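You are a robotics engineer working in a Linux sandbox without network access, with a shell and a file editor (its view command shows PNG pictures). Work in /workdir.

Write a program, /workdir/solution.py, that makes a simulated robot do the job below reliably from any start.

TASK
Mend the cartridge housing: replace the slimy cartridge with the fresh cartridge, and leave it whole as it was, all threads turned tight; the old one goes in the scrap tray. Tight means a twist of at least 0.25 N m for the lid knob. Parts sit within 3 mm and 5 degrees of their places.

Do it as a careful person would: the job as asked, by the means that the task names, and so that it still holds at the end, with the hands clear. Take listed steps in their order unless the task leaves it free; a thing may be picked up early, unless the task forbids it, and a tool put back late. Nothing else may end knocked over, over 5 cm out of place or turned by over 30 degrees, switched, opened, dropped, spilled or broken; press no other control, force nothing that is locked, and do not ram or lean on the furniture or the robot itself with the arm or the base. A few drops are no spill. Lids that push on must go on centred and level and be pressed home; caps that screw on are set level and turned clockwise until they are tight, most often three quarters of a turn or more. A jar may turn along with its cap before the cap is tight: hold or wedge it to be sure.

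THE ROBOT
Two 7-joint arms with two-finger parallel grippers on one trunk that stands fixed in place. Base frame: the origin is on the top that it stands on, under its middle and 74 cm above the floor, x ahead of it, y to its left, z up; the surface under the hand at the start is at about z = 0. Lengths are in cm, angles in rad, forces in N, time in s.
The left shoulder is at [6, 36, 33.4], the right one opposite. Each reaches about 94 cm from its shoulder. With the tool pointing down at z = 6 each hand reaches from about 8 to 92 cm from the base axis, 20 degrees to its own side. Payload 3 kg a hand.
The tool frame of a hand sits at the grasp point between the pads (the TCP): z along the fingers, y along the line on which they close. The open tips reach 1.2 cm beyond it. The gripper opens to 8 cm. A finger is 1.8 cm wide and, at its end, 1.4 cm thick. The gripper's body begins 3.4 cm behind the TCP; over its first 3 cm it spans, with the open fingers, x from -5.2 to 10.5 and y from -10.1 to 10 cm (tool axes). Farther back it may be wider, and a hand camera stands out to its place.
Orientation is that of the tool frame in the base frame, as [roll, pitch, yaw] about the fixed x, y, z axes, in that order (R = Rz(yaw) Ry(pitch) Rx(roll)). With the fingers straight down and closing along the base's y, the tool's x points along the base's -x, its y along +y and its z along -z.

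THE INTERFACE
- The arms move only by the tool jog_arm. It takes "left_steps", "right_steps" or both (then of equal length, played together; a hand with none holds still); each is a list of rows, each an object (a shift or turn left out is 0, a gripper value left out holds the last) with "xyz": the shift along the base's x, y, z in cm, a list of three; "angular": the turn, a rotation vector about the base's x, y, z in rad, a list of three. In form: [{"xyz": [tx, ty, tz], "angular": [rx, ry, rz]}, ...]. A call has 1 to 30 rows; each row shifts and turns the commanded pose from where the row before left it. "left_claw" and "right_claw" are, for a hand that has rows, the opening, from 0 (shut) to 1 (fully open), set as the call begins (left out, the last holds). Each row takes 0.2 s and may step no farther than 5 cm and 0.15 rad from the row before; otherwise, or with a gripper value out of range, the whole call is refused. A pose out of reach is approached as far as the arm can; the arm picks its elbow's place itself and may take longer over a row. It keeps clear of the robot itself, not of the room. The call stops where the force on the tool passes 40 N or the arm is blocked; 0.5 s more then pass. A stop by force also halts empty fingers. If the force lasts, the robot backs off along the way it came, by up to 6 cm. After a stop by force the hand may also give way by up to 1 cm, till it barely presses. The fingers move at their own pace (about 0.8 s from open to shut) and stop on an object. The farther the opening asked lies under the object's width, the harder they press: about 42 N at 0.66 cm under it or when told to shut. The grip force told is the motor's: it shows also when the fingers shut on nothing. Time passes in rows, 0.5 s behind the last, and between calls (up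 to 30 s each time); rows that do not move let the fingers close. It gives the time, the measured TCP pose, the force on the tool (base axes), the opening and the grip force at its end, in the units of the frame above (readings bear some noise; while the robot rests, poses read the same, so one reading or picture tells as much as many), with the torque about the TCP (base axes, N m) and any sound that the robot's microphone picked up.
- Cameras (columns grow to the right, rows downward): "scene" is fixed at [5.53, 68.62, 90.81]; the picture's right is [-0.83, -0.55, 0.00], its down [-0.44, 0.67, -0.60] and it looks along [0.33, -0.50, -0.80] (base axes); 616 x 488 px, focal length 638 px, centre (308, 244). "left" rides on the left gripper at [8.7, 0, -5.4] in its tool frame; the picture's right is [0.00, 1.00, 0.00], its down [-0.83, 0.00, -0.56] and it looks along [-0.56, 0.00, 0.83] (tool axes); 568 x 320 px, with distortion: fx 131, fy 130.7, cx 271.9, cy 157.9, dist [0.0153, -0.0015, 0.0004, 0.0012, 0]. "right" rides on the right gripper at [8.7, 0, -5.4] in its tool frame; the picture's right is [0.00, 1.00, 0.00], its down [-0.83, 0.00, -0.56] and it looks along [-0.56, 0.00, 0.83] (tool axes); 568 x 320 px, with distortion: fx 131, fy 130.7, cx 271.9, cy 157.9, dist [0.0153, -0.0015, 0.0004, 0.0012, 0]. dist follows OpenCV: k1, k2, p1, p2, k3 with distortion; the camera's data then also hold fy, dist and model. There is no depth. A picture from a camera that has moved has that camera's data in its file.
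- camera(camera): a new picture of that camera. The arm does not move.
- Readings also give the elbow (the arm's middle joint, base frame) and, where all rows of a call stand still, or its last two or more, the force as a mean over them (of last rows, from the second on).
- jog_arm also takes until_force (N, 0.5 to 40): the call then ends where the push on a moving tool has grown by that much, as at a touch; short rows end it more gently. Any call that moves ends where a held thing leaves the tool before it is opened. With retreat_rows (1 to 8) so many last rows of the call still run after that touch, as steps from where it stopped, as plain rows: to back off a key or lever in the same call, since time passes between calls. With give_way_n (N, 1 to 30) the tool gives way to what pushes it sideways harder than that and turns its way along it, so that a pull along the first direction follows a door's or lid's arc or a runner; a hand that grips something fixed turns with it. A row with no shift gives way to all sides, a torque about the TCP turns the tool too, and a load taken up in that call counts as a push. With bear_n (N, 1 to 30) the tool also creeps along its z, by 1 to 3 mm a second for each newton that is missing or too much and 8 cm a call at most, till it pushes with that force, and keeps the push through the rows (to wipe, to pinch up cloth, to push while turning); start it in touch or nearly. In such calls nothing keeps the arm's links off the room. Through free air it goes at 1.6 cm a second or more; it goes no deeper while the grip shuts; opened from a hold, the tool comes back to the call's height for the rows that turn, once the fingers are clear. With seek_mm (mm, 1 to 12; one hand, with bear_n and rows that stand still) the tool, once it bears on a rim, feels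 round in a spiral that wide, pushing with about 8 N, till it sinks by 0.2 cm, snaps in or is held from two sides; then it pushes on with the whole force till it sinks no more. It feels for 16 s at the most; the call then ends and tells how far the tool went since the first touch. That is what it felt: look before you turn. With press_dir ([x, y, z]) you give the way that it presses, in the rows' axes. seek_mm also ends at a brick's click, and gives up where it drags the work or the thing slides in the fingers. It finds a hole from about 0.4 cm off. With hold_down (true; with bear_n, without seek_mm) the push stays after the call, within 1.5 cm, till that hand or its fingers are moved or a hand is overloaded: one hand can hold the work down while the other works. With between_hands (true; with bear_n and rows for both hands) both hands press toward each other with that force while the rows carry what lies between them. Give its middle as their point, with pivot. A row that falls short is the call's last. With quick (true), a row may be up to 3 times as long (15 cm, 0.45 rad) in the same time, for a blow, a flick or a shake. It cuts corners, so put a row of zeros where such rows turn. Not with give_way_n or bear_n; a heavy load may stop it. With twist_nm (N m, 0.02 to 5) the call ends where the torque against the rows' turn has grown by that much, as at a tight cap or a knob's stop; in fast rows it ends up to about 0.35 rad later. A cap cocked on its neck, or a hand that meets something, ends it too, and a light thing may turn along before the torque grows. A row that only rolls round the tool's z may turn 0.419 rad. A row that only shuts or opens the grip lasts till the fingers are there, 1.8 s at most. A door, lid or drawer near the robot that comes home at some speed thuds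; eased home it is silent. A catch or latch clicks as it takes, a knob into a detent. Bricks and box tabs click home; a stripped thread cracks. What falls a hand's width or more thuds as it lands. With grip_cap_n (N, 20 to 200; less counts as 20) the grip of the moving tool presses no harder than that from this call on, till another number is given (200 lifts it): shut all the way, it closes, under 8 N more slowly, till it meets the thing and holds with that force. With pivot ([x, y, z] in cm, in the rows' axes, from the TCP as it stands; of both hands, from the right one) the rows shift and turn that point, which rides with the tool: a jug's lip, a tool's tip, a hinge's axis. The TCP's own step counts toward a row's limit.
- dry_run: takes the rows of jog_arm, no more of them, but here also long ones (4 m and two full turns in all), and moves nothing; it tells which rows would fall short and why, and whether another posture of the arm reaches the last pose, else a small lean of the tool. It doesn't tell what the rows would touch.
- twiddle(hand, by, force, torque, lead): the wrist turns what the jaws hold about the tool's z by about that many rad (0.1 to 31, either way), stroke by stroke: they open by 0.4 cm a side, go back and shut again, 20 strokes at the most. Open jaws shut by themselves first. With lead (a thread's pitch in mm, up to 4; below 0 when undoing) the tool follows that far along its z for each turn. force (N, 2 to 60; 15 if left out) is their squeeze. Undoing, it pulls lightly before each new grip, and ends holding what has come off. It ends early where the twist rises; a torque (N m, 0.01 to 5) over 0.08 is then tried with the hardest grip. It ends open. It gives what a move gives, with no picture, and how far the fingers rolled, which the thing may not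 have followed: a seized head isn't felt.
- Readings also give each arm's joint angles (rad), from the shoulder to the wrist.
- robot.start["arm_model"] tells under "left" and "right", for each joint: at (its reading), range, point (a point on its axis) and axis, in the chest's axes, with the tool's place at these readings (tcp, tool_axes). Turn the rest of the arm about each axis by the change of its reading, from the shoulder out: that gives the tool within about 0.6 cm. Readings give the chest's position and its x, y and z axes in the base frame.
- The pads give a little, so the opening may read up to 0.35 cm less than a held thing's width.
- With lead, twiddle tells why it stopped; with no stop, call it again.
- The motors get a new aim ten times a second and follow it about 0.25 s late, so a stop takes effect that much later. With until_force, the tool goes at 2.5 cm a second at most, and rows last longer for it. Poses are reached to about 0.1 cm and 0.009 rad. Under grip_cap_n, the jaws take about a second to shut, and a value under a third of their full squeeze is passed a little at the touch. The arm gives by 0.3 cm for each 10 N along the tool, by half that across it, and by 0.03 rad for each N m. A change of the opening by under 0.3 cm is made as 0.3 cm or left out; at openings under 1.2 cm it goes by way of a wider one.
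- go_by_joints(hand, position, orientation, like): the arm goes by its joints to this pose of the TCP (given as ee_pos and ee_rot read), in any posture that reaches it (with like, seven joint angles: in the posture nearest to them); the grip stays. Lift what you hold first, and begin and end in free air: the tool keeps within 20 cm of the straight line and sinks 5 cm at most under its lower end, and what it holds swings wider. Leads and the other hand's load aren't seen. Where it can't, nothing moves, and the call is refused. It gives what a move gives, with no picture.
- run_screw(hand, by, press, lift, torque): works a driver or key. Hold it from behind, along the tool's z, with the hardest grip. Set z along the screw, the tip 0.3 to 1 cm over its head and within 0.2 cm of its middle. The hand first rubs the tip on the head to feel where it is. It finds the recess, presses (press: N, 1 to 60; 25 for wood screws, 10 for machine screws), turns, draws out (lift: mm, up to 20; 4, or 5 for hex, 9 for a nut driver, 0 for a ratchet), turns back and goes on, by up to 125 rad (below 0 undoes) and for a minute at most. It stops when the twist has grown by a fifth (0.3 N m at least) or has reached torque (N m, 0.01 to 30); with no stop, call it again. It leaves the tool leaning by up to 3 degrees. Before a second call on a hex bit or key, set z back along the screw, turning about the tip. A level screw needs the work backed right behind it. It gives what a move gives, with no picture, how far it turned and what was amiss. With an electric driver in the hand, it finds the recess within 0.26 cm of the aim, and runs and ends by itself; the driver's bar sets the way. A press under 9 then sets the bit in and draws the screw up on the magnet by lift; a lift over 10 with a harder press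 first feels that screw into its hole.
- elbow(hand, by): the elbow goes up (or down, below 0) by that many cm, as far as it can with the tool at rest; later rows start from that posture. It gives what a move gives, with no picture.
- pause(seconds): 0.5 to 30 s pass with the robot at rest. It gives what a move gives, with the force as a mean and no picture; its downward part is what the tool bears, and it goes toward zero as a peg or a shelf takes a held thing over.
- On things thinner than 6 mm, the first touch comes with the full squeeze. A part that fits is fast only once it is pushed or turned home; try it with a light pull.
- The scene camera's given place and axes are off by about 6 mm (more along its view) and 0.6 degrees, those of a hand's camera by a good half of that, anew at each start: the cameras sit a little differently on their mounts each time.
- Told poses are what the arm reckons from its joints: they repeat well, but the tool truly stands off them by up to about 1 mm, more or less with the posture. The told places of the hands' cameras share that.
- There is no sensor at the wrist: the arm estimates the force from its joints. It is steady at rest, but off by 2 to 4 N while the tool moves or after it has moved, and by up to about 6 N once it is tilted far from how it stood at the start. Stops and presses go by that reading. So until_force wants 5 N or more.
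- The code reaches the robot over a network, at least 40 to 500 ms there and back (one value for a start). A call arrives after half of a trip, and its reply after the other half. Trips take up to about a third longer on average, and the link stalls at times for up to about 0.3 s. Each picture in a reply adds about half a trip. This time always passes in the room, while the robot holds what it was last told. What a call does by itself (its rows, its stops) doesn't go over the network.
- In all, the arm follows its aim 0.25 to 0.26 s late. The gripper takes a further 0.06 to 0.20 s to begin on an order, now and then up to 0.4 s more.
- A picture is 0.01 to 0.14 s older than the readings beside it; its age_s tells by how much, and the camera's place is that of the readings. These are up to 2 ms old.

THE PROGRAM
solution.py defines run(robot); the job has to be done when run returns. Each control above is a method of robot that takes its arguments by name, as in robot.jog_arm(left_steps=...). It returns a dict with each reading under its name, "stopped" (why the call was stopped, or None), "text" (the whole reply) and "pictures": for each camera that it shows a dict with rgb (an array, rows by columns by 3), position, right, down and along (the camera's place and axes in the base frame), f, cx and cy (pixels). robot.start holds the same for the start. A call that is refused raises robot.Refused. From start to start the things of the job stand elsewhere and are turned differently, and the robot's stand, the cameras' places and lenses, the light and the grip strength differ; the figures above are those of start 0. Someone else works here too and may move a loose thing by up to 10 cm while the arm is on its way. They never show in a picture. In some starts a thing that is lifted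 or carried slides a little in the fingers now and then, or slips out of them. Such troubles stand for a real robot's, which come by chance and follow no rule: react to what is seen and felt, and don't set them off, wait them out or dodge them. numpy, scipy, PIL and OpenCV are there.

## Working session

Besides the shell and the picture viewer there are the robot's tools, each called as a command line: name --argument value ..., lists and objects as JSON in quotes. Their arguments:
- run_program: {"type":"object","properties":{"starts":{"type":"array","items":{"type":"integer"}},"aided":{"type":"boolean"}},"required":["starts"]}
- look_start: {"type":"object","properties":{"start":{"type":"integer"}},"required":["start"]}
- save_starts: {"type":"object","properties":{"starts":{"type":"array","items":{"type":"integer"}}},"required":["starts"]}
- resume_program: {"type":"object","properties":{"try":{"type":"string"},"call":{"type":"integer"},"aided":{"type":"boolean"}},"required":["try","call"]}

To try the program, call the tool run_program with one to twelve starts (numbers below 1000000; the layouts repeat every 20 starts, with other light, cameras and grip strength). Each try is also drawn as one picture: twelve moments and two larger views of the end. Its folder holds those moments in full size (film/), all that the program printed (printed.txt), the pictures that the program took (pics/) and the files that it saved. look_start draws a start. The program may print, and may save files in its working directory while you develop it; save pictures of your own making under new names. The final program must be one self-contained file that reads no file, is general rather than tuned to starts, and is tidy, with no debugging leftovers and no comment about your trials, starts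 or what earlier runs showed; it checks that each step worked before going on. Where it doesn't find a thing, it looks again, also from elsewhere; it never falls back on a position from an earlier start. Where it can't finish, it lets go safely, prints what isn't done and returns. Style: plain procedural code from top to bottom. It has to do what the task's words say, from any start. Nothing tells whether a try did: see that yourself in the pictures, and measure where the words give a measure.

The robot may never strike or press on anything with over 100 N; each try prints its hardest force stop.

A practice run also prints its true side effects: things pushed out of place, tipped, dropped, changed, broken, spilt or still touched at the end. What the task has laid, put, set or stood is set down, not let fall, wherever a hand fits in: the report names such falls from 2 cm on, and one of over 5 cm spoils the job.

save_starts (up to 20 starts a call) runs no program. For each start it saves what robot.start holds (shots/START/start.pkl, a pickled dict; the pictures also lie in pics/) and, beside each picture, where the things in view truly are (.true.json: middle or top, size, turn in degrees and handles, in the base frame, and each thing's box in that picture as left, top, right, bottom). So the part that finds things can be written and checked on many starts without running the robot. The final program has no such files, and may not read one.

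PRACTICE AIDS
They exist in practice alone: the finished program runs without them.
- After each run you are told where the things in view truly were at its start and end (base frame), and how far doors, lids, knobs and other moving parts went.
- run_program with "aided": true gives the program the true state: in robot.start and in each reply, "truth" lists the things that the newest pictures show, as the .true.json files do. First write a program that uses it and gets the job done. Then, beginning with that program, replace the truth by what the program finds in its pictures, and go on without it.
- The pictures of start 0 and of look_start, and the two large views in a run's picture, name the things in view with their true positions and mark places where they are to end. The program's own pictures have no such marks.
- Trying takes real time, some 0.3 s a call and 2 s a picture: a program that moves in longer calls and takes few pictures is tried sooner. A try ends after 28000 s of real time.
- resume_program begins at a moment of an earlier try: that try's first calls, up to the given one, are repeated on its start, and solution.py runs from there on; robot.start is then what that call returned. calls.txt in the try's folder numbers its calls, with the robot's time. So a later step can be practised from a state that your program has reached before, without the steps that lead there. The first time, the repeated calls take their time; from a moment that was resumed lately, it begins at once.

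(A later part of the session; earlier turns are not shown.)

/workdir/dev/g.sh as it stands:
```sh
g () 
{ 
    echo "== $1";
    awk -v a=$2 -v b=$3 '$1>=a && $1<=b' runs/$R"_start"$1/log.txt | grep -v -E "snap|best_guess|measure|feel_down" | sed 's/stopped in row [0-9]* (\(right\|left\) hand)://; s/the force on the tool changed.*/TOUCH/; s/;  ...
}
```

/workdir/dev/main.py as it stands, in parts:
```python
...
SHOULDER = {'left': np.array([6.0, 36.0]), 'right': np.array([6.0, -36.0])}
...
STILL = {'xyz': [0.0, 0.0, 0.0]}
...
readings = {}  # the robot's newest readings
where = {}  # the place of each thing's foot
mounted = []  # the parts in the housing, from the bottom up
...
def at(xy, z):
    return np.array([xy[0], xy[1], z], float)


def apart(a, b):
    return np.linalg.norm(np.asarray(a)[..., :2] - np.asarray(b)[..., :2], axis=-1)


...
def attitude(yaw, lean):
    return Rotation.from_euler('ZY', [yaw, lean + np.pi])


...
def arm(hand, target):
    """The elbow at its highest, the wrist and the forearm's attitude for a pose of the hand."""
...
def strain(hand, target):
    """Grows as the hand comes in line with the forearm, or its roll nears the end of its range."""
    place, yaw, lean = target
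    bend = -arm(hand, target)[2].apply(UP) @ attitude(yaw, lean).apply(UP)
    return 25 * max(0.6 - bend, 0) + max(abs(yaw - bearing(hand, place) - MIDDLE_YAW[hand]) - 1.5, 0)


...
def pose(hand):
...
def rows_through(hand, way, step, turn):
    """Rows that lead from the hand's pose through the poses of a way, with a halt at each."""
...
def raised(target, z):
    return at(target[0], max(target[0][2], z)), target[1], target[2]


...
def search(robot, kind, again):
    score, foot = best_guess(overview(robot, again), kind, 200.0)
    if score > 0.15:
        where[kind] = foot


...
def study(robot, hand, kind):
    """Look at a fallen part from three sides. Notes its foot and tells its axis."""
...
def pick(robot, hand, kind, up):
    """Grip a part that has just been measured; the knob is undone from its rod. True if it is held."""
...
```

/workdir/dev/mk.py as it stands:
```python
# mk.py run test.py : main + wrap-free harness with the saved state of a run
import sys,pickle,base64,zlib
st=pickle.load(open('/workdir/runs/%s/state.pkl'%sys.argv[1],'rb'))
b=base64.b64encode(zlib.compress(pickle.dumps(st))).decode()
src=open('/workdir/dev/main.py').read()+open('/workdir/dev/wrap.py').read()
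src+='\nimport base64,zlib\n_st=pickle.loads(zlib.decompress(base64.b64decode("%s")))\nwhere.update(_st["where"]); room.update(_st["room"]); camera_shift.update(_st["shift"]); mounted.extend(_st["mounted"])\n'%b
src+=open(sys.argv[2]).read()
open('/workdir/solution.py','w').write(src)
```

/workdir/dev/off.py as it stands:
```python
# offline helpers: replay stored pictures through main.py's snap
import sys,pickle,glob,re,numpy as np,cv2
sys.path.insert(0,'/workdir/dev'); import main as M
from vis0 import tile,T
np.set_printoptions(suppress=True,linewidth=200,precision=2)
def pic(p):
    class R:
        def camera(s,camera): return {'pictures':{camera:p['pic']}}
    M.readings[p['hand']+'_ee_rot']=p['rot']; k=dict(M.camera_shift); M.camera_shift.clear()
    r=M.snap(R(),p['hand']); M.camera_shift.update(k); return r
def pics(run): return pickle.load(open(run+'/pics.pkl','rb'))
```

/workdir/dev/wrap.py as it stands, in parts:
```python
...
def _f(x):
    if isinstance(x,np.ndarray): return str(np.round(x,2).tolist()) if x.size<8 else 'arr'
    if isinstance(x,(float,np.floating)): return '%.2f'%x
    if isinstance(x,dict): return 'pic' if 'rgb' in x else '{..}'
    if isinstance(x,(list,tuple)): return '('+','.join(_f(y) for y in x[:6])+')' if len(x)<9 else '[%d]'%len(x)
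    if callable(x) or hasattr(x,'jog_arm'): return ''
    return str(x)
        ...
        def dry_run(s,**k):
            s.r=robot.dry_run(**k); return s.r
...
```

run_program --starts '[312,313,314,315,316,317,318,319,320,321,322,323]'

```text
start 312: the program ran to its end; ended at 623 s after 191 calls; force stops 0; side effects: none; picture: runs/058_start312/film.png
truly, at the start (base frame, cm): fresh cartridge middle [12.7, -21.2, 6.3], turned -110.0 degrees; housing lid middle [30.0, -5.0, 15.6], turned -90.0 degrees; lid knob middle [30.0, -5.0, 19.9], turned -90.0 degrees; scrap top [26.7, 21.2, 0.4], turned -116.0 degrees; leaflet middle [59.1, 18.6, 13.3], turned -90.0 degrees
truly, at the end (base frame, cm): fresh cartridge middle [30.0, -5.1, 8.3], turned -110.0 degrees; housing lid middle [29.9, -5.1, 15.6], turned -90.0 degrees; lid knob middle [30.0, -5.0, 19.9], turned -133.0 degrees; slimy cartridge middle [26.7, 21.0, 6.7], turned -90.0 degrees; scrap top [26.7, 21.2, 0.4], turned -116.0 degrees
Done: the fresh cartridge is in, the knob is tight and the old cartridge is in the tray.

start 313: the program ran to its end; ended at 708 s after 246 calls; force stops 0; side effects: none; picture: runs/058_start313/film.png
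truly, at the start (base frame, cm): fresh cartridge middle [34.5, -23.4, 6.3], turned 20.0 degrees; housing lid middle [35.0, 5.0, 15.6], turned -90.0 degrees; lid knob middle [35.0, 5.0, 19.9], turned -90.0 degrees; scrap top [36.6, 29.5, 0.4], turned -85.0 degrees; leaflet middle [57.2, 44.1, 13.3], turned -93.0 degrees; housing tank middle [35.0, 5.0, 9.9], turned -90.0 degrees
truly, at the end (base frame, cm): housing lid middle [35.0, 5.0, 15.6], turned -90.0 degrees; lid knob middle [34.9, 5.0, 19.9], turned -133.0 degrees; slimy cartridge middle [36.6, 29.4, 6.7], turned 180.0 degrees; scrap top [36.6, 29.5, 0.4], turned -85.0 degrees
The fresh cartridge slipped out of the fingers and has to be found again.
Done: the fresh cartridge is in, the knob is tight and the old cartridge is in the tray.

start 314: the program ran to its end; ended at 646 s after 189 calls; force stops 0; side effects: none; picture: runs/058_start314/film.png
truly, at the start (base frame, cm): fresh cartridge middle [19.3, -27.0, 6.3], turned -59.0 degrees; housing lid middle [30.0, -5.0, 15.6], turned -90.0 degrees; lid knob middle [30.0, -5.0, 19.9], turned -90.0 degrees; leaflet middle [60.3, 19.3, 13.3], turned -83.0 degrees
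truly, at the end (base frame, cm): fresh cartridge middle [29.9, -5.1, 8.3], turned -59.0 degrees; housing lid middle [29.9, -5.1, 15.6], turned -90.0 degrees; lid knob middle [29.9, -5.0, 19.9], turned -148.0 degrees; slimy cartridge middle [27.0, 19.5, 6.7], turned -90.0 degrees; scrap top [26.7, 19.5, 0.4], turned -110.0 degrees
Done: the fresh cartridge is in, the knob is tight and the old cartridge is in the tray.

start 315: the program ran to its end; ended at 684 s after 185 calls; force stops 0; side effects: none; picture: runs/058_start315/film.png
truly, at the start (base frame, cm): fresh cartridge middle [20.0, -26.5, 6.3], turned -61.0 degrees; housing lid middle [30.0, 0.0, 15.6], turned -90.0 degrees; lid knob middle [30.0, 0.0, 19.9], turned -90.0 degrees; scrap top [25.0, 28.8, 0.4], turned -95.0 degrees; leaflet middle [57.1, 26.1, 13.3], turned -103.0 degrees
truly, at the end (base frame, cm): fresh cartridge middle [30.0, -0.2, 8.3], turned -61.0 degrees; housing lid middle [30.0, -0.1, 15.6], turned -92.0 degrees; lid knob middle [30.0, -0.1, 19.9], turned -136.0 degrees; slimy cartridge middle [25.1, 28.8, 6.7], turned -90.0 degrees; scrap top [25.0, 28.8, 0.4], turned -95.0 degrees
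Done: the fresh cartridge is in, the knob is tight and the old cartridge is in the tray.

start 316: the program ran to its end; ended at 648 s after 190 calls; force stops 0; side effects: none; picture: runs/058_start316/film.png
truly, at the start (base frame, cm): fresh cartridge middle [24.6, -24.4, 6.3], turned -40.0 degrees; housing lid middle [20.0, 0.0, 15.6], turned -90.0 degrees; lid knob middle [20.0, 0.0, 19.9], turned -90.0 degrees; scrap top [20.8, 29.6, 0.4], turned -89.0 degrees; leaflet middle [50.0, 22.5, 13.3], turned -96.0 degrees
truly, at the end (base frame, cm): housing lid middle [19.9, 0.1, 15.6], turned -89.0 degrees; lid knob middle [19.9, 0.0, 19.9], turned -48.0 degrees; slimy cartridge middle [20.9, 29.7, 6.7], turned -90.0 degrees; scrap top [20.8, 29.6, 0.4], turned -89.0 degrees
Done: the fresh cartridge is in, the knob is tight and the old cartridge is in the tray.

start 317: the program ran to its end; ended at 712 s after 331 calls; force stops 0; side effects: none; picture: runs/058_start317/film.png
truly, at the start (base frame, cm): fresh cartridge middle [29.0, -24.5, 6.3], turned -56.0 degrees; housing lid middle [35.0, 5.0, 15.6], turned -90.0 degrees; lid knob middle [35.0, 5.0, 19.9], turned -90.0 degrees; scrap top [33.8, 29.5, 0.4], turned -73.0 degrees; leaflet middle [60.7, 26.7, 13.3], turned -81.0 degrees; scrap tray middle [33.8, 29.5, 1.5], turned -73.0 degrees
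truly, at the end (base frame, cm): fresh cartridge middle [35.0, 4.9, 8.3], turned -56.0 degrees; housing lid middle [34.9, 5.1, 15.6], turned -84.0 degrees; lid knob middle [38.1, -17.7, 2.2], turned 85.0 degrees; slimy cartridge middle [34.1, 29.5, 6.7], turned -120.0 degrees; scrap top [33.8, 29.5, 0.4], turned -73.0 degrees
The knob slipped out of the fingers and has to be found again.
Stopped: the knob cannot be set down. Not done: turn the knob tight.

start 318: the program ran to its end; ended at 662 s after 189 calls; force stops 0; side effects: none; picture: runs/058_start318/film.png
truly, at the start (base frame, cm): fresh cartridge middle [24.0, -28.5, 6.3], turned -33.0 degrees; housing lid middle [25.0, -5.0, 15.6], turned -90.0 degrees; lid knob middle [25.0, -5.0, 19.9], turned -90.0 degrees; scrap top [29.2, 21.5, 0.4], turned -85.0 degrees; leaflet middle [54.1, 24.1, 13.3], turned -79.0 degrees
truly, at the end (base frame, cm): housing lid middle [25.0, -5.0, 15.6], turned -90.0 degrees; lid knob middle [25.0, -5.0, 19.9], turned -174.0 degrees; slimy cartridge middle [29.4, 21.5, 6.7], turned -105.0 degrees; scrap top [29.2, 21.5, 0.4], turned -85.0 degrees
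Done: the fresh cartridge is in, the knob is tight and the old cartridge is in the tray.

start 319: the program ran to its end; ended at 653 s after 189 calls; force stops 0; side effects: none; picture: runs/058_start319/film.png
truly, at the start (base frame, cm): fresh cartridge middle [37.0, -20.5, 6.3], turned 164.0 degrees; housing lid middle [25.0, 0.0, 15.6], turned -90.0 degrees; lid knob middle [25.0, 0.0, 19.9], turned -90.0 degrees; scrap top [23.0, 27.3, 0.4], turned -73.0 degrees; leaflet middle [50.8, 20.3, 13.3], turned -103.0 degrees
truly, at the end (base frame, cm): fresh cartridge middle [25.1, -0.2, 8.3], turned -152.0 degrees; housing lid middle [25.1, -0.1, 15.6], turned -90.0 degrees; lid knob middle [25.0, -0.1, 19.9], turned 57.0 degrees; slimy cartridge middle [23.0, 27.2, 6.7], turned -90.0 degrees; scrap top [23.0, 27.3, 0.4], turned -73.0 degrees
Done: the fresh cartridge is in, the knob is tight and the old cartridge is in the tray.

start 320: the program ran to its end; ended at 685 s after 196 calls; force stops 0; side effects: none; picture: runs/058_start320/film.png
truly, at the start (base frame, cm): fresh cartridge middle [24.7, -15.5, 6.3], turned 170.0 degrees; housing lid middle [35.0, 10.0, 15.6], turned -90.0 degrees; lid knob middle [35.0, 10.0, 19.9], turned -90.0 degrees; scrap top [37.7, 37.7, 0.4], turned -98.0 degrees; leaflet middle [60.5, 34.2, 13.3], turned -85.0 degrees; scrap tray middle [37.7, 37.7, 1.5], turned -98.0 degrees
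truly, at the end (base frame, cm): housing lid middle [35.0, 9.9, 15.6], turned -91.0 degrees; lid knob middle [34.9, 9.9, 19.9], turned -139.0 degrees; slimy cartridge middle [37.9, 37.7, 6.7], turned -165.0 degrees; scrap top [37.7, 37.7, 0.4], turned -98.0 degrees
Done: the fresh cartridge is in, the knob is tight and the old cartridge is in the tray.

start 321: the program ran to its end; ended at 684 s after 192 calls; force stops 0; side effects: none; picture: runs/058_start321/film.png
truly, at the start (base frame, cm): fresh cartridge middle [42.3, -32.7, 6.3], turned -35.0 degrees; housing lid middle [35.0, 0.0, 15.6], turned -90.0 degrees; lid knob middle [35.0, 0.0, 19.9], turned -90.0 degrees; scrap top [30.9, 29.1, 0.4], turned -72.0 degrees; leaflet middle [59.2, 17.7, 13.3], turned -84.0 degrees
truly, at the end (base frame, cm): housing lid middle [35.0, 0.0, 15.6], turned -45.0 degrees; lid knob middle [35.0, -0.1, 19.9], turned -145.0 degrees; slimy cartridge middle [30.9, 29.2, 6.7], turned -90.0 degrees; scrap top [30.9, 29.1, 0.4], turned -72.0 degrees
Done: the fresh cartridge is in, the knob is tight and the old cartridge is in the tray.

start 322: the program ran to its end; ended at 656 s after 184 calls; force stops 0; side effects: none; picture: runs/058_start322/film.png
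truly, at the start (base frame, cm): fresh cartridge middle [29.5, -30.2, 6.3], turned -85.0 degrees; housing lid middle [35.0, 0.0, 15.6], turned -90.0 degrees; lid knob middle [35.0, 0.0, 19.9], turned -90.0 degrees; leaflet middle [67.6, 23.0, 13.3], turned -84.0 degrees
truly, at the end (base frame, cm): fresh cartridge middle [34.9, -0.1, 8.3], turned -85.0 degrees; housing lid middle [35.1, -0.1, 15.6], turned -89.0 degrees; lid knob middle [35.0, -0.1, 19.9], turned 111.0 degrees; slimy cartridge middle [34.4, 28.5, 6.7], turned -90.0 degrees; scrap top [34.3, 28.6, 0.4], turned -71.0 degrees
Done: the fresh cartridge is in, the knob is tight and the old cartridge is in the tray.

start 323: the program ran to its end; ended at 629 s after 186 calls; force stops 0; side effects: none; picture: runs/058_start323/film.png
truly, at the start (base frame, cm): fresh cartridge middle [28.9, -19.4, 6.3], turned -129.0 degrees; housing lid middle [25.0, 5.0, 15.6], turned -90.0 degrees; lid knob middle [25.0, 5.0, 19.9], turned -90.0 degrees; scrap top [24.9, 33.4, 0.4], turned -105.0 degrees; leaflet middle [48.6, 28.9, 13.3], turned -90.0 degrees; housing tank middle [25.0, 5.0, 9.9], turned -90.0 degrees
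truly, at the end (base frame, cm): housing lid middle [25.0, 4.9, 15.6], turned -91.0 degrees; lid knob middle [25.0, 4.9, 19.9], turned -4.0 degrees; slimy cartridge middle [25.1, 33.3, 6.7], turned -135.0 degrees; scrap top [24.9, 33.4, 0.4], turned -105.0 degrees
Done: the fresh cartridge is in, the knob is tight and the old cartridge is in the tray.
```

```bash
cd /workdir; tail -150 runs/058_start317/calls.txt | awk '{print $4}' | uniq -c | tail -30; cat dev/main.py dev/wrap.py > solution.py
```

```text
      1 dry_run
      2 jog_arm
      1 camera
      1 dry_run
      2 jog_arm
      1 camera
      1 dry_run
      2 jog_arm
      1 camera
      1 dry_run
      2 jog_arm
      1 camera
      1 dry_run
      2 jog_arm
      1 camera
      1 dry_run
      2 jog_arm
      1 camera
      1 dry_run
      1 jog_arm
      1 elbow
      1 jog_arm
      1 elbow
      1 jog_arm
      1 elbow
      1 jog_arm
     79 dry_run
      3 jog_arm
      1 elbow
      1 jog_arm
```

run_program --starts '[317,321]' --aided true

```text
start 317: the program ran to its end; ended at 661 s after 207 calls; force stops 0; side effects: none; picture: runs/059_start317/film.png
truly, at the start (base frame, cm): fresh cartridge middle [29.0, -24.5, 6.3], turned -56.0 degrees; housing lid middle [35.0, 5.0, 15.6], turned -90.0 degrees; lid knob middle [35.0, 5.0, 19.9], turned -90.0 degrees; scrap top [33.8, 29.5, 0.4], turned -73.0 degrees; leaflet middle [60.7, 26.7, 13.3], turned -81.0 degrees; scrap tray middle [33.8, 29.5, 1.5], turned -73.0 degrees
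truly, at the end (base frame, cm): fresh cartridge middle [35.0, 4.9, 8.3], turned -56.0 degrees; housing lid middle [35.1, 4.9, 15.6], turned -84.0 degrees; lid knob middle [35.0, 5.0, 19.9], turned 145.0 degrees; slimy cartridge middle [33.8, 29.6, 6.7], turned -104.0 degrees; scrap top [33.8, 29.5, 0.4], turned -73.0 degrees
Done: the fresh cartridge is in, the knob is tight and the old cartridge is in the tray.
end t661

start 321: the program ran to its end; ended at 713 s after 193 calls; force stops 0; side effects: none; picture: runs/059_start321/film.png
truly, at the start (base frame, cm): fresh cartridge middle [42.3, -32.7, 6.3], turned -35.0 degrees; housing lid middle [35.0, 0.0, 15.6], turned -90.0 degrees; lid knob middle [35.0, 0.0, 19.9], turned -90.0 degrees; scrap top [30.9, 29.1, 0.4], turned -72.0 degrees; leaflet middle [59.2, 17.7, 13.3], turned -84.0 degrees
truly, at the end (base frame, cm): housing lid middle [34.9, 0.0, 15.6], turned -48.0 degrees; lid knob middle [34.9, -0.1, 19.9], turned -146.0 degrees; slimy cartridge middle [31.1, 29.1, 6.7], turned -90.0 degrees; scrap top [30.9, 29.1, 0.4], turned -72.0 degrees
Done: the fresh cartridge is in, the knob is tight and the old cartridge is in the tray.
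end t712
```

```bash
cd /workdir; grep -v dry_run runs/058_start317/calls.txt | tail -32 | tr '\n' ';'; echo; . dev/g.sh; R=059; g 321 200 260 | grep -E "lid|ELBOW" | cut -c1-300;  g 321 360 460 | grep -E "lid|ELBOW|unreach" | cut -c1-330
```

```text
214 602.2 s jog_arm;215 603.9 s jog_arm;217 606.8 s jog_arm;218 610.7 s jog_arm;219 610.9 s camera;221 613.5 s jog_arm;222 617.4 s jog_arm;223 617.5 s camera;225 620.2 s jog_arm;226 624.1 s jog_arm;227 624.3 s camera;229 627.5 s jog_arm;230 631.4 s jog_arm;231 631.6 s camera;233 635.0 s jog_arm;234 638.8 s jog_arm;235 639.0 s camera;237 643.9 s jog_arm;238 649.5 s jog_arm;239 649.7 s camera;241 670.8 s jog_arm;242 671.8 s elbow;243 680.2 s jog_arm;244 681.2 s elbow;245 682.5 s jog_arm;246 683.4 s elbow;247 685.7 s jog_arm;327 701.2 s jog_arm;328 703.3 s jog_arm;329 705.1 s jog_arm;330 706.1 s elbow;331 711.5 s jog_arm;
 218.7 > set_aside  lid
 218.7  > find  lid None
 225.3  free_spot right lid -> [55.5, -26.5, 0.0] 
 225.3  > shift  right lid [55.5, -26.5, 0.0]
 225.3   > pick  right lid [0.0, 0.0, 1.0]
 225.3    > surround  right lid [0.0, 0.0, 1.0]
 225.3     best_way  right  lid 0.89  -> (([37.81, 0.9, 26.24],0.26,0.71),([34.95, 0.11, 22.7],0.79,0.00),([34.95, 0.11, 17.95],0.79,0.00),([34.95, 0.11, 39.95],0.79,0.00)) 
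 237.2   > set_down  right lid [55.5, -26.5, 0.0] 0.01
 237.2    best_way  right  lid 0.79  -> (([34.95, 0.06, 26.75],0.79,-0.01),([55.5, -26.5, 26.75],2.88,-0.01),([55.5, -26.5, 5.25],2.88,-0.01)) 
 402.1 > fit  lid
 402.1  > seat  lid
 405.2   > find  lid None
 415.3   > shift  right lid [35.01, 0.13, 12.7]
 415.3    > pick  right lid [0.0, 0.0, 1.0]
 415.3     > surround  right lid [0.0, 0.0, 1.0]
 415.3      best_way  right  lid 0.89  -> (([58.56, -25.56, 17.0],0.26,0.72),([55.78, -26.17, 17.0],0.79,0.45),([55.78, -26.17, 5.25],0.79,0.45),([55.78, -26.17, 27.25],0.79,0.45)) 
 429.7    > set_down  right lid [35.01, 0.13, 12.7] -0.45
 429.7     best_way  right  lid 0.79  -> (([55.65, -26.32, 26.75],0.79,0.45),([35.06, 0.1, 26.75],-0.52,0.45),([35.06, 0.1, 17.95],-0.52,0.45)) 
 448.9   > find  lid right
 452.8   > find  lid right
```

View /workdir/runs/058_start317/film.png

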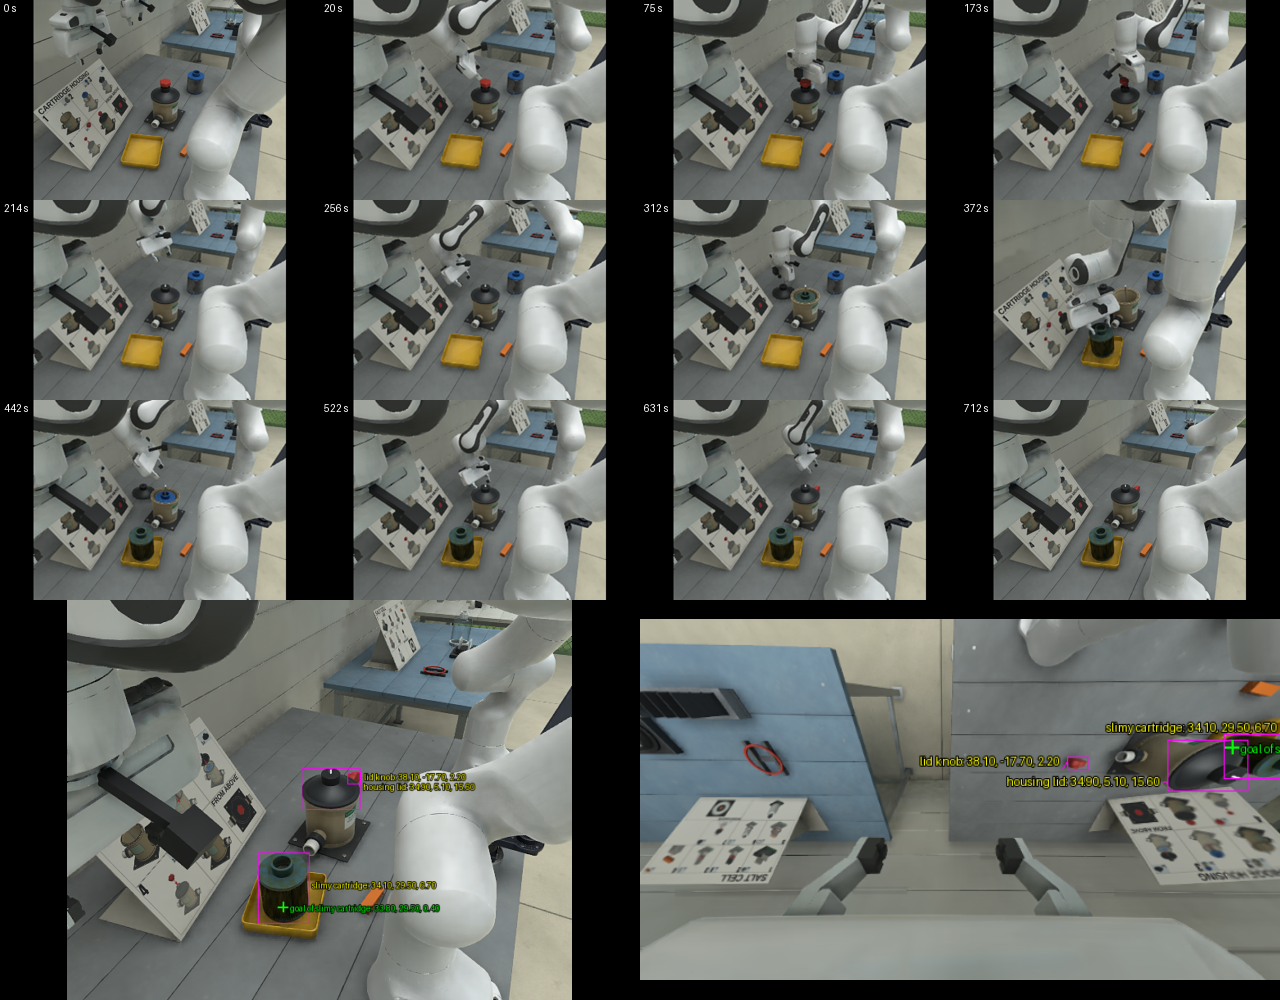

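```bash
cd /workdir; cat > /tmp/t1.py <<'EOF'

def _run(robot):
    readings.update(robot.start)
    h='right'; p=pose(h); print(_f(p), readings['right_joint angles'], readings['right_elbow'], _f(arm(h,p)[0]), readings['right_finger_gap'])
    print([ (j['range']) for j in robot.start['arm_model']['right']['joints']] if 'arm_model' in robot.start and 'joints' in robot.start['arm_model']['right'] else '')
    for way in ([raised(p,8)],[raised(p,14)],[raised(p,20.5)],[raised(p,30)],[raised(p,20.5),(at(p[0],20.5),p[1],0.0)]):
        rows=[row for row in rows_through(h, way, 30.0, 0.6) if row is not STILL]
        print(_f(way[-1]), robot.dry_run(right_steps=rows)['text'][:420].replace('\n',' '))
EOF
python3 dev/mk.py 059_start317 /tmp/t1.py
```

```text
(no output)
```

resume_program --try "058_start317" --call 247 --aided true

```text
start 317: the program ran to its end; ended at 687 s after 5 calls; force stops 0; side effects: cf knob is still touched; picture: runs/060_start317/film.png
truly, at the start (base frame, cm): fresh cartridge middle [29.0, -24.5, 6.3], turned -56.0 degrees; housing lid middle [35.0, 5.0, 15.6], turned -90.0 degrees; lid knob middle [35.0, 5.0, 19.9], turned -90.0 degrees; scrap top [33.8, 29.5, 0.4], turned -73.0 degrees; leaflet middle [60.7, 26.7, 13.3], turned -81.0 degrees; scrap tray middle [33.8, 29.5, 1.5], turned -73.0 degrees
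truly, at the end (base frame, cm): fresh cartridge middle [35.0, 4.9, 8.3], turned -56.0 degrees; housing lid middle [34.9, 5.1, 15.6], turned -84.0 degrees; lid knob middle [38.1, -17.7, 2.2], turned 85.0 degrees; slimy cartridge middle [34.1, 29.5, 6.7], turned -120.0 degrees; scrap top [33.8, 29.5, 0.4], turned -73.0 degrees; housing tank middle [35.0, 5.0, 9.9], turned -90.0 degrees; spacer comb middle [18.0, 21.0, 1.0], turned -99.0 degrees
([37.51, -17.63, 2.37],-0.09,-0.60) [-0.628, -1.454, 2.201, 2.705, 2.269, 0.627, -0.271] [-15.9, -11.8, 32.31] [20.91, -26.86, 61.03] 4.99

([37.51, -17.63, 8.0],-0.09,-0.60) every row is in reach
([37.51, -17.63, 14.0],-0.09,-0.60) every row is in reach
([37.51, -17.63, 20.5],-0.09,-0.60) every row is in reach
([37.51, -17.63, 30.0],-0.09,-0.60) every row is in reach
([37.51, -17.63, 20.5],-0.09,0.00) every row is in reach
end t686
```

```bash
cd /workdir; cat > /tmp/t1.py <<'EOF'

def _run(robot):
    readings.update(robot.start)
    h='right'; p=pose(h); print(_f(p), readings['right_joint angles'], readings['right_elbow'], _f(arm(h,p)[0]))
    where['knob']=np.array([38.1,-17.7,0.]); mounted[:]=['fresh cartridge','lid']
    _m=globals()['move']
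    def m(robot,hand,way,*a,**k):
        t=readings['time']; r=_m(robot,hand,way,*a,**k)
        print('%.0f'%(readings['time']-t),_f(way),r,readings[hand+'_joint angles'],readings[hand+'_elbow']); return r
    globals()['move']=m
    up=study(robot,h,'knob'); print(up,where['knob'])
    print(pick(robot,h,'knob',up))
EOF
python3 dev/mk.py 059_start317 /tmp/t1.py
```

```text
(no output)
```

resume_program --try "058_start317" --call 227 --aided true

```text
start 317: the program ran to its end; ended at 681 s after 20 calls; force stops 0; side effects: cf knob is still touched; picture: runs/061_start317/film.png
truly, at the start (base frame, cm): fresh cartridge middle [29.0, -24.5, 6.3], turned -56.0 degrees; housing lid middle [35.0, 5.0, 15.6], turned -90.0 degrees; lid knob middle [35.0, 5.0, 19.9], turned -90.0 degrees; scrap top [33.8, 29.5, 0.4], turned -73.0 degrees; leaflet middle [60.7, 26.7, 13.3], turned -81.0 degrees; scrap tray middle [33.8, 29.5, 1.5], turned -73.0 degrees
truly, at the end (base frame, cm): fresh cartridge middle [35.0, 4.9, 8.3], turned -56.0 degrees; housing lid middle [34.9, 5.1, 15.6], turned -84.0 degrees; lid knob middle [38.1, -17.7, 2.2], turned 86.0 degrees; slimy cartridge middle [34.1, 29.5, 6.7], turned -120.0 degrees; scrap top [33.8, 29.5, 0.4], turned -73.0 degrees; housing tank middle [35.0, 5.0, 9.9], turned -90.0 degrees; spacer comb middle [18.0, 21.0, 1.0], turned -99.0 degrees
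([40.8, -17.75, 9.97],0.00,0.72) [0.279, 0.349, 0.096, 2.267, 0.229, 1.211, 0.223] [23.6, -30.1, 60.31] [23.27, -29.19, 60.32]
3 (([40.8, -17.75, 17.0],0.00,0.72),([45.11, -27.95, 17.0],0.00,0.71)) True [0.157, 0.236, -0.003, 2.201, 0.103, 1.417, 0.101] [21.22, -33.62, 62.19]
4 (([45.11, -27.95, 10.02],0.00,0.71)) True [0.157, 0.38, 0.0, 2.206, 0.108, 1.267, 0.087] [25.19, -32.98, 59.7]
4 (([45.1, -27.91, 17.0],0.00,0.72),([50.25, -10.69, 17.0],0.52,0.71)) True [0.372, 0.532, 0.169, 1.738, -0.068, 1.59, 0.054] [27.0, -26.3, 56.51]
4 (([50.25, -10.69, 10.02],0.52,0.71)) True [0.405, 0.649, 0.133, 1.74, -0.072, 1.475, 0.049] [29.11, -24.91, 53.59]
5 (([50.26, -10.65, 21.5],0.52,0.72),([26.38, -13.58, 21.5],1.83,0.71)) True [0.667, -0.246, 0.44, 2.662, -0.387, 1.278, -0.541] [3.51, -33.5, 65.91]
6 (([26.38, -13.58, 10.02],1.83,0.71)) True [0.623, 0.11, 0.433, 2.67, -0.616, 1.028, -0.271] [12.82, -26.8, 63.99]
t650 study knob tilt 88 true (90, [38.1, -17.6, 2.2])
[-0.99872489  0.03748278  0.03381763] [ 39.64471914 -17.75047569   2.25949503]
19 (([26.34, -13.52, 17.0],1.84,0.71),([37.33, -17.66, 17.0],-0.04,-0.45)) True [-0.227, -0.41, 1.087, 3.032, 0.513, 0.024, 0.41] [-1.18, -26.81, 63.92]
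8 (([37.33, -17.66, 2.33],-0.04,-0.45)) True [-1.805, -0.579, 2.595, 2.904, 0.147, -0.552, 0.806] [15.6, -14.41, 56.0]
2 (([37.58, -17.67, 2.33],-0.04,-0.45)) True [-1.957, -0.55, 2.763, 2.887, 0.311, -0.565, 0.634] [17.5, -15.8, 56.31]
True
end t681
```

```bash
cd /workdir; cat > /tmp/t5.py <<'EOF'
import sys; sys.path.insert(0,'/workdir/dev')
from off import *
rows=[]
for run in sorted(glob.glob('/workdir/runs/04[345]_start*')+glob.glob('/workdir/runs/05[3569]_start*')):
    L=open(run+'/log.txt').read().split('\n')
    for i,l in enumerate(L):
        m=re.search(r'best_way +(left|right) +(.*?) -?[\d.]+ +-> \((.*)\)',l)
        if not m: continue
        way=eval('('+m.group(3)+',)')
        d=[]
        for p,y,le in way:
            w=M.arm(m.group(1),(np.array(p),y,le))[1]
            d.append((M.apart(w,M.SHOULDER[m.group(1)]),np.linalg.norm(w-M.at(M.SHOULDER[m.group(1)],33.4))))
        t=float(l.split()[0]); nxt=[x for x in L[i+1:i+8] if x.strip() and 'ELBOW' not in x]
        rows.append((d[-1][0],d[-1][1],run[14:],t,m.group(1),m.group(2),way[-1],float(nxt[0].split()[0])-t if nxt else 0,sum('ELBOW' in x for x in L[i+1:i+4])))
rows.sort(key=lambda r:r[0])
print(len(rows),np.percentile([r[0] for r in rows],[0.5,1,2,5,10,20]))
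for r in rows[:45]: print('%.1f %.1f'%r[:2],*r[2:7],'%.0f'%r[7],r[8])
for le in (-0.6,-0.45,-0.3,-0.15,0): 
    w=M.arm('right',(np.array([37.5,-17.6,2.3]),0,le))[1]; print(le,M.apart(w,M.SHOULDER['right']),M.strain('right',(np.array([37.5,-17.6,2.3]),0,le)))
EOF
python3 /tmp/t5.py
```

```text
3216 [19.72 22.02 23.46 27.6  30.86 35.96]
17.1 23.9 055_start1009 893.3 right lid ([27.4, -15.99, 31.32], 1.61, -0.3) 30 1
17.9 21.2 056_start1014 495.8 right None ([20.82, -13.59, 26.22], 2.88, 0.71) 6 0
18.2 21.5 055_start1016 545.8 right None ([13.49, -10.5, 26.22], 3.14, 0.71) 8 1
18.2 21.5 055_start1016 822.3 right None ([13.49, -10.5, 26.22], 3.14, 0.71) 8 1
18.2 21.5 055_start1016 1237.4 right None ([13.49, -10.5, 26.22], 3.14, 0.71) 8 1
18.3 21.6 055_start1016 633.8 right None ([13.24, -10.5, 26.22], 3.14, 0.71) 8 1
18.3 21.6 055_start1016 728.8 right None ([13.24, -10.5, 26.22], 3.14, 0.71) 8 0
18.5 21.8 055_start1016 1133.6 right None ([13.49, -10.25, 26.22], 3.14, 0.71) 8 1
18.6 21.9 055_start1016 919.1 right None ([13.99, -10.0, 26.22], 3.14, 0.71) 8 1
18.7 25.7 055_start1009 633.4 right lid ([28.12, -16.42, 31.32], 1.51, -0.15) 28 1
18.8 22.7 055_start1009 628.8 right None ([15.3, -16.37, 26.22], 2.62, 0.71) 5 0
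18.9 20.3 053_start225 480.0 right None ([21.41, -31.32, 19.72], 1.31, 0.71) 6 1
19.2 20.3 055_start1009 208.3 right None ([12.82, -13.72, 20.02], 2.88, 0.71) 5 0
19.3 23.2 055_start1009 805.5 right None ([13.55, -16.12, 26.22], 2.62, 0.71) 7 1
19.5 23.4 055_start1009 719.4 right None ([13.8, -15.87, 26.22], 2.62, 0.71) 6 1
19.5 23.4 055_start1009 886.7 right None ([13.8, -15.87, 26.22], 2.62, 0.71) 7 1
19.7 23.5 055_start1009 976.9 right None ([14.05, -15.62, 26.22], 2.62, 0.71) 6 1
19.7 23.5 055_start1009 1155.1 right None ([14.05, -15.62, 26.22], 2.62, 0.71) 7 1
19.7 23.5 056_start1009 259.8 right None ([14.05, -15.62, 26.22], 2.62, 0.71) 5 0
19.7 23.5 056_start1009 625.5 right None ([14.05, -15.62, 26.22], 2.62, 0.71) 6 1
19.9 23.7 056_start1009 319.4 right None ([14.3, -15.37, 26.22], 2.62, 0.71) 5 0
20.0 23.8 055_start1009 1075.3 right None ([14.05, -15.37, 26.22], 2.62, 0.71) 6 1
20.0 23.8 055_start1009 1242.3 right None ([14.05, -15.37, 26.22], 2.62, 0.71) 6 1
21.3 22.5 055_start1009 341.6 right None ([12.13, -14.74, 20.02], 2.62, 0.71) 4 0
21.4 22.6 055_start1009 331.4 right None ([11.88, -14.74, 20.02], 2.62, 0.71) 10 1
21.5 26.4 055_start1016 927.2 right lid ([22.71, -4.66, 31.3], 1.86, -0.45) 32 1
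21.6 25.8 053_start225 486.4 right fresh cartridge ([29.76, -38.45, 26.75], 1.17, 0.6) 24 1
21.8 24.3 055_start1009 242.4 right knob ([14.85, -14.34, 24.42], 2.6, 0.75) 34 0
21.8 27.2 055_start1016 737.3 right lid ([22.11, -5.35, 31.28], 1.82, -0.3) 32 1
21.9 31.0 055_start1012 372.9 right fresh cartridge ([13.22, -20.99, 34.15], 0.52, 0.71) 6 0
21.9 31.0 053_start232 356.8 right fresh cartridge ([13.08, -20.85, 34.15], 0.52, 0.71) 7 0
22.0 31.0 045_start212 361.5 right fresh cartridge ([13.13, -20.88, 34.15], 0.52, 0.71) 6 0
22.0 22.0 055_start1000 443.8 right None ([23.61, -21.55, 13.02], 2.09, 0.71) 6 0
22.3 23.5 055_start1009 202.8 right None ([12.13, -13.74, 20.02], 2.62, 0.71) 6 0
22.6 24.9 055_start1009 407.2 right None ([26.51, -35.88, 23.02], 1.05, 0.71) 4 0
22.7 25.4 055_start1016 554.0 right lid ([26.72, -3.82, 28.44], 1.47, -0.45) 30 1
22.9 22.9 055_start1016 400.2 left old cartridge ([20.71, 29.45, 12.55], -0.53, 0.71) 14 0
22.9 22.9 053_start236 325.2 left old cartridge ([20.84, 29.7, 12.55], -0.52, 0.71) 14 0
22.9 31.8 056_start1014 350.6 right fresh cartridge ([19.77, -26.82, 34.15], 0.26, 0.71) 5 0
23.0 23.0 055_start1003 486.2 left old cartridge ([25.1, 33.27, 12.55], -1.05, 0.71) 13 0
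23.0 24.2 055_start1012 367.3 right None ([15.93, -20.47, 19.72], 0.26, 0.71) 6 0
23.0 31.9 045_start214 347.6 right fresh cartridge ([19.81, -26.78, 34.15], 0.26, 0.71) 6 0
23.0 31.9 053_start234 338.8 right fresh cartridge ([19.94, -26.91, 34.15], 0.26, 0.71) 5 0
23.1 23.1 044_start203 383.2 left old cartridge ([25.06, 33.1, 12.55], -1.04, 0.71) 14 0
23.1 23.1 045_start223 298.3 left old cartridge ([25.04, 33.35, 12.55], -1.04, 0.72) 13 0
-0.6 31.825650357970765 23.81609723831607
-0.45 34.092990036915864 20.501870991977718
-0.3 37.268572988504204 18.78711423104636
-0.15 25.952396777837915 13.381438181059737
0 27.680268639361746 13.746968294633252
```

```bash
cd /workdir; cat > /tmp/t5.py <<'EOF'
import sys; sys.path.insert(0,'/workdir/dev')
from off import *
rows=[]
for run in sorted(glob.glob('/workdir/runs/04[0-9]_start*')+glob.glob('/workdir/runs/05[0-9]_start*')):
    try: L=open(run+'/log.txt').read().split('\n')
    except: continue
    for i,l in enumerate(L):
        m=re.search(r'best_way +(left|right) +(.*?) -?[\d.]+ +-> \((.*)\)',l)
        if not m: continue
        way=eval('('+m.group(3)+',)'); p,y,le=way[-1]
        if m.group(2)!='None' and len(way)>3 and way[-1][0][2]-way[-2][0][2]>21: p,y,le=way[-2]
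        tg=(np.array(p),y,le); bend=-M.arm(m.group(1),tg)[2].apply(M.UP)@M.attitude(y,le).apply(M.UP)
        j=None
        for x in L[i+1:i+12]:
            q=re.search(r'at \(.*?j56 \[(.*?)\]',x)
            if 'best_way' in x: break
            if q: j=q.group(1)
        rows.append((bend,run[14:],float(l.split()[0]),m.group(1),m.group(2),(p,y,le),j))
rows.sort(key=lambda r:r[0])
print(len(rows),np.percentile([r[0] for r in rows],[0.1,0.5,1,2,5,10,20]))
for r in rows[:32]: print('%.2f'%r[0],*r[1:])
EOF
python3 /tmp/t5.py
```

```text
4946 [-0.12  0.07  0.08  0.17  0.45  0.61  0.71]
-0.33 053_start224 849.6 left knob ([16.36, -5.72, 1.8], -4.4, 0.6) -0.557, 1.843
-0.27 055_start1009 1029.9 left lid ([24.84, -9.87, 9.12], -3.85, 0.75) -1.407, 0.166
-0.22 055_start1003 1238.1 right lid ([32.59, 0.49, 6.37], 4.42, 0.6) -0.546, -0.093
-0.22 055_start1016 641.9 right lid ([26.79, -1.62, 6.45], 1.85, -0.75) -0.911, 0.801
-0.16 055_start1016 554.0 right lid ([26.72, -3.82, 6.44], 1.47, -0.45) 0.274, 0.195
-0.12 053_start225 542.5 left fresh cartridge ([38.34, -34.87, 12.36], -4.06, 0.92) -0.799, 0.22
-0.12 054_start224 549.7 right knob ([18.13, -6.97, 1.8], 1.01, -0.3) 2.238, 0.735
-0.12 054_start224 455.7 right knob ([16.29, -6.34, 1.8], 1.11, -0.3) 2.234, 0.853
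-0.06 055_start1016 927.2 right lid ([22.71, -4.66, 9.3], 1.86, -0.45) -0.92, 0.812
-0.05 055_start1003 334.1 right lid ([40.97, -8.77, 4.84], 3.76, 0.45) -2.841, -0.572
-0.04 055_start1019 584.3 right lid ([55.2, -47.07, 4.8], 0.4, -0.45) 0.215, 0.278
-0.00 055_start1009 893.3 right lid ([27.4, -15.99, 9.32], 1.61, -0.3) 1.129, 1.14
0.01 055_start1016 737.3 right lid ([22.11, -5.35, 9.28], 1.82, -0.3) 0.424, 0.565
0.06 042_start151 198.8 right knob ([39.0, -17.0, 2.0], 3.11, 0.01) -0.002, 0.061
0.06 044_start211 187.6 right knob ([39.0, -17.0, 2.0], 2.87, 0.01) -0.009, 0.073
0.06 042_start152 176.5 right knob ([42.0, -23.5, 2.0], 2.68, 0.01) 0.138, 0.059
0.06 053_start234 178.6 right knob ([42.0, -23.5, 2.0], 2.68, 0.01) 0.124, 0.061
0.07 044_start209 179.6 right knob ([42.25, -23.75, 2.0], 2.6, 0.01) 0.874, 0.155
0.07 053_start231 184.9 right knob ([39.0, -17.0, 2.0], 2.31, 0.01) -0.131, 0.065
0.07 042_start148 178.7 right knob ([38.0, -15.5, 2.0], 2.67, -0.0) -0.34, 0.08
0.07 053_start224 178.2 right knob ([38.0, -15.5, 2.0], 2.67, -0.0) 0.108, 0.529
0.07 040_start128 177.2 right knob ([38.0, -15.5, 2.0], 2.69, -0.0) -0.419, 0.079
0.07 044_start204 177.7 right knob ([38.0, -15.5, 2.0], 2.68, -0.0) -0.414, 0.086
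0.07 044_start208 179.4 right knob ([38.0, -15.5, 2.0], 2.69, -0.0) 0.155, 0.787
0.07 056_start1016 204.4 right knob ([37.0, -14.0, 2.0], 3.15, -0.0) 0.086, 0.066
0.07 053_start256 191.5 right knob ([37.0, -14.0, 2.0], 3.13, -0.0) 0.105, 0.068
0.07 041_start135 177.9 right knob ([40.25, -19.5, 2.0], 2.69, 0.0) -0.099, 0.068
0.07 045_start215 176.4 right knob ([40.25, -19.5, 2.0], 2.69, 0.0) -0.093, 0.063
0.07 053_start229 184.3 right knob ([42.0, -23.75, 2.0], 2.59, 0.0) 0.888, 0.154
0.07 056_start1009 188.4 right knob ([42.0, -23.75, 2.0], 2.6, -0.0) 0.906, 0.164
0.07 040_start118 180.5 right knob ([40.75, -20.5, 2.0], 2.77, -0.0) 0.998, 0.225
0.07 041_start138 180.7 right knob ([40.75, -20.5, 2.0], 2.78, 0.0) -0.525, 0.873
```

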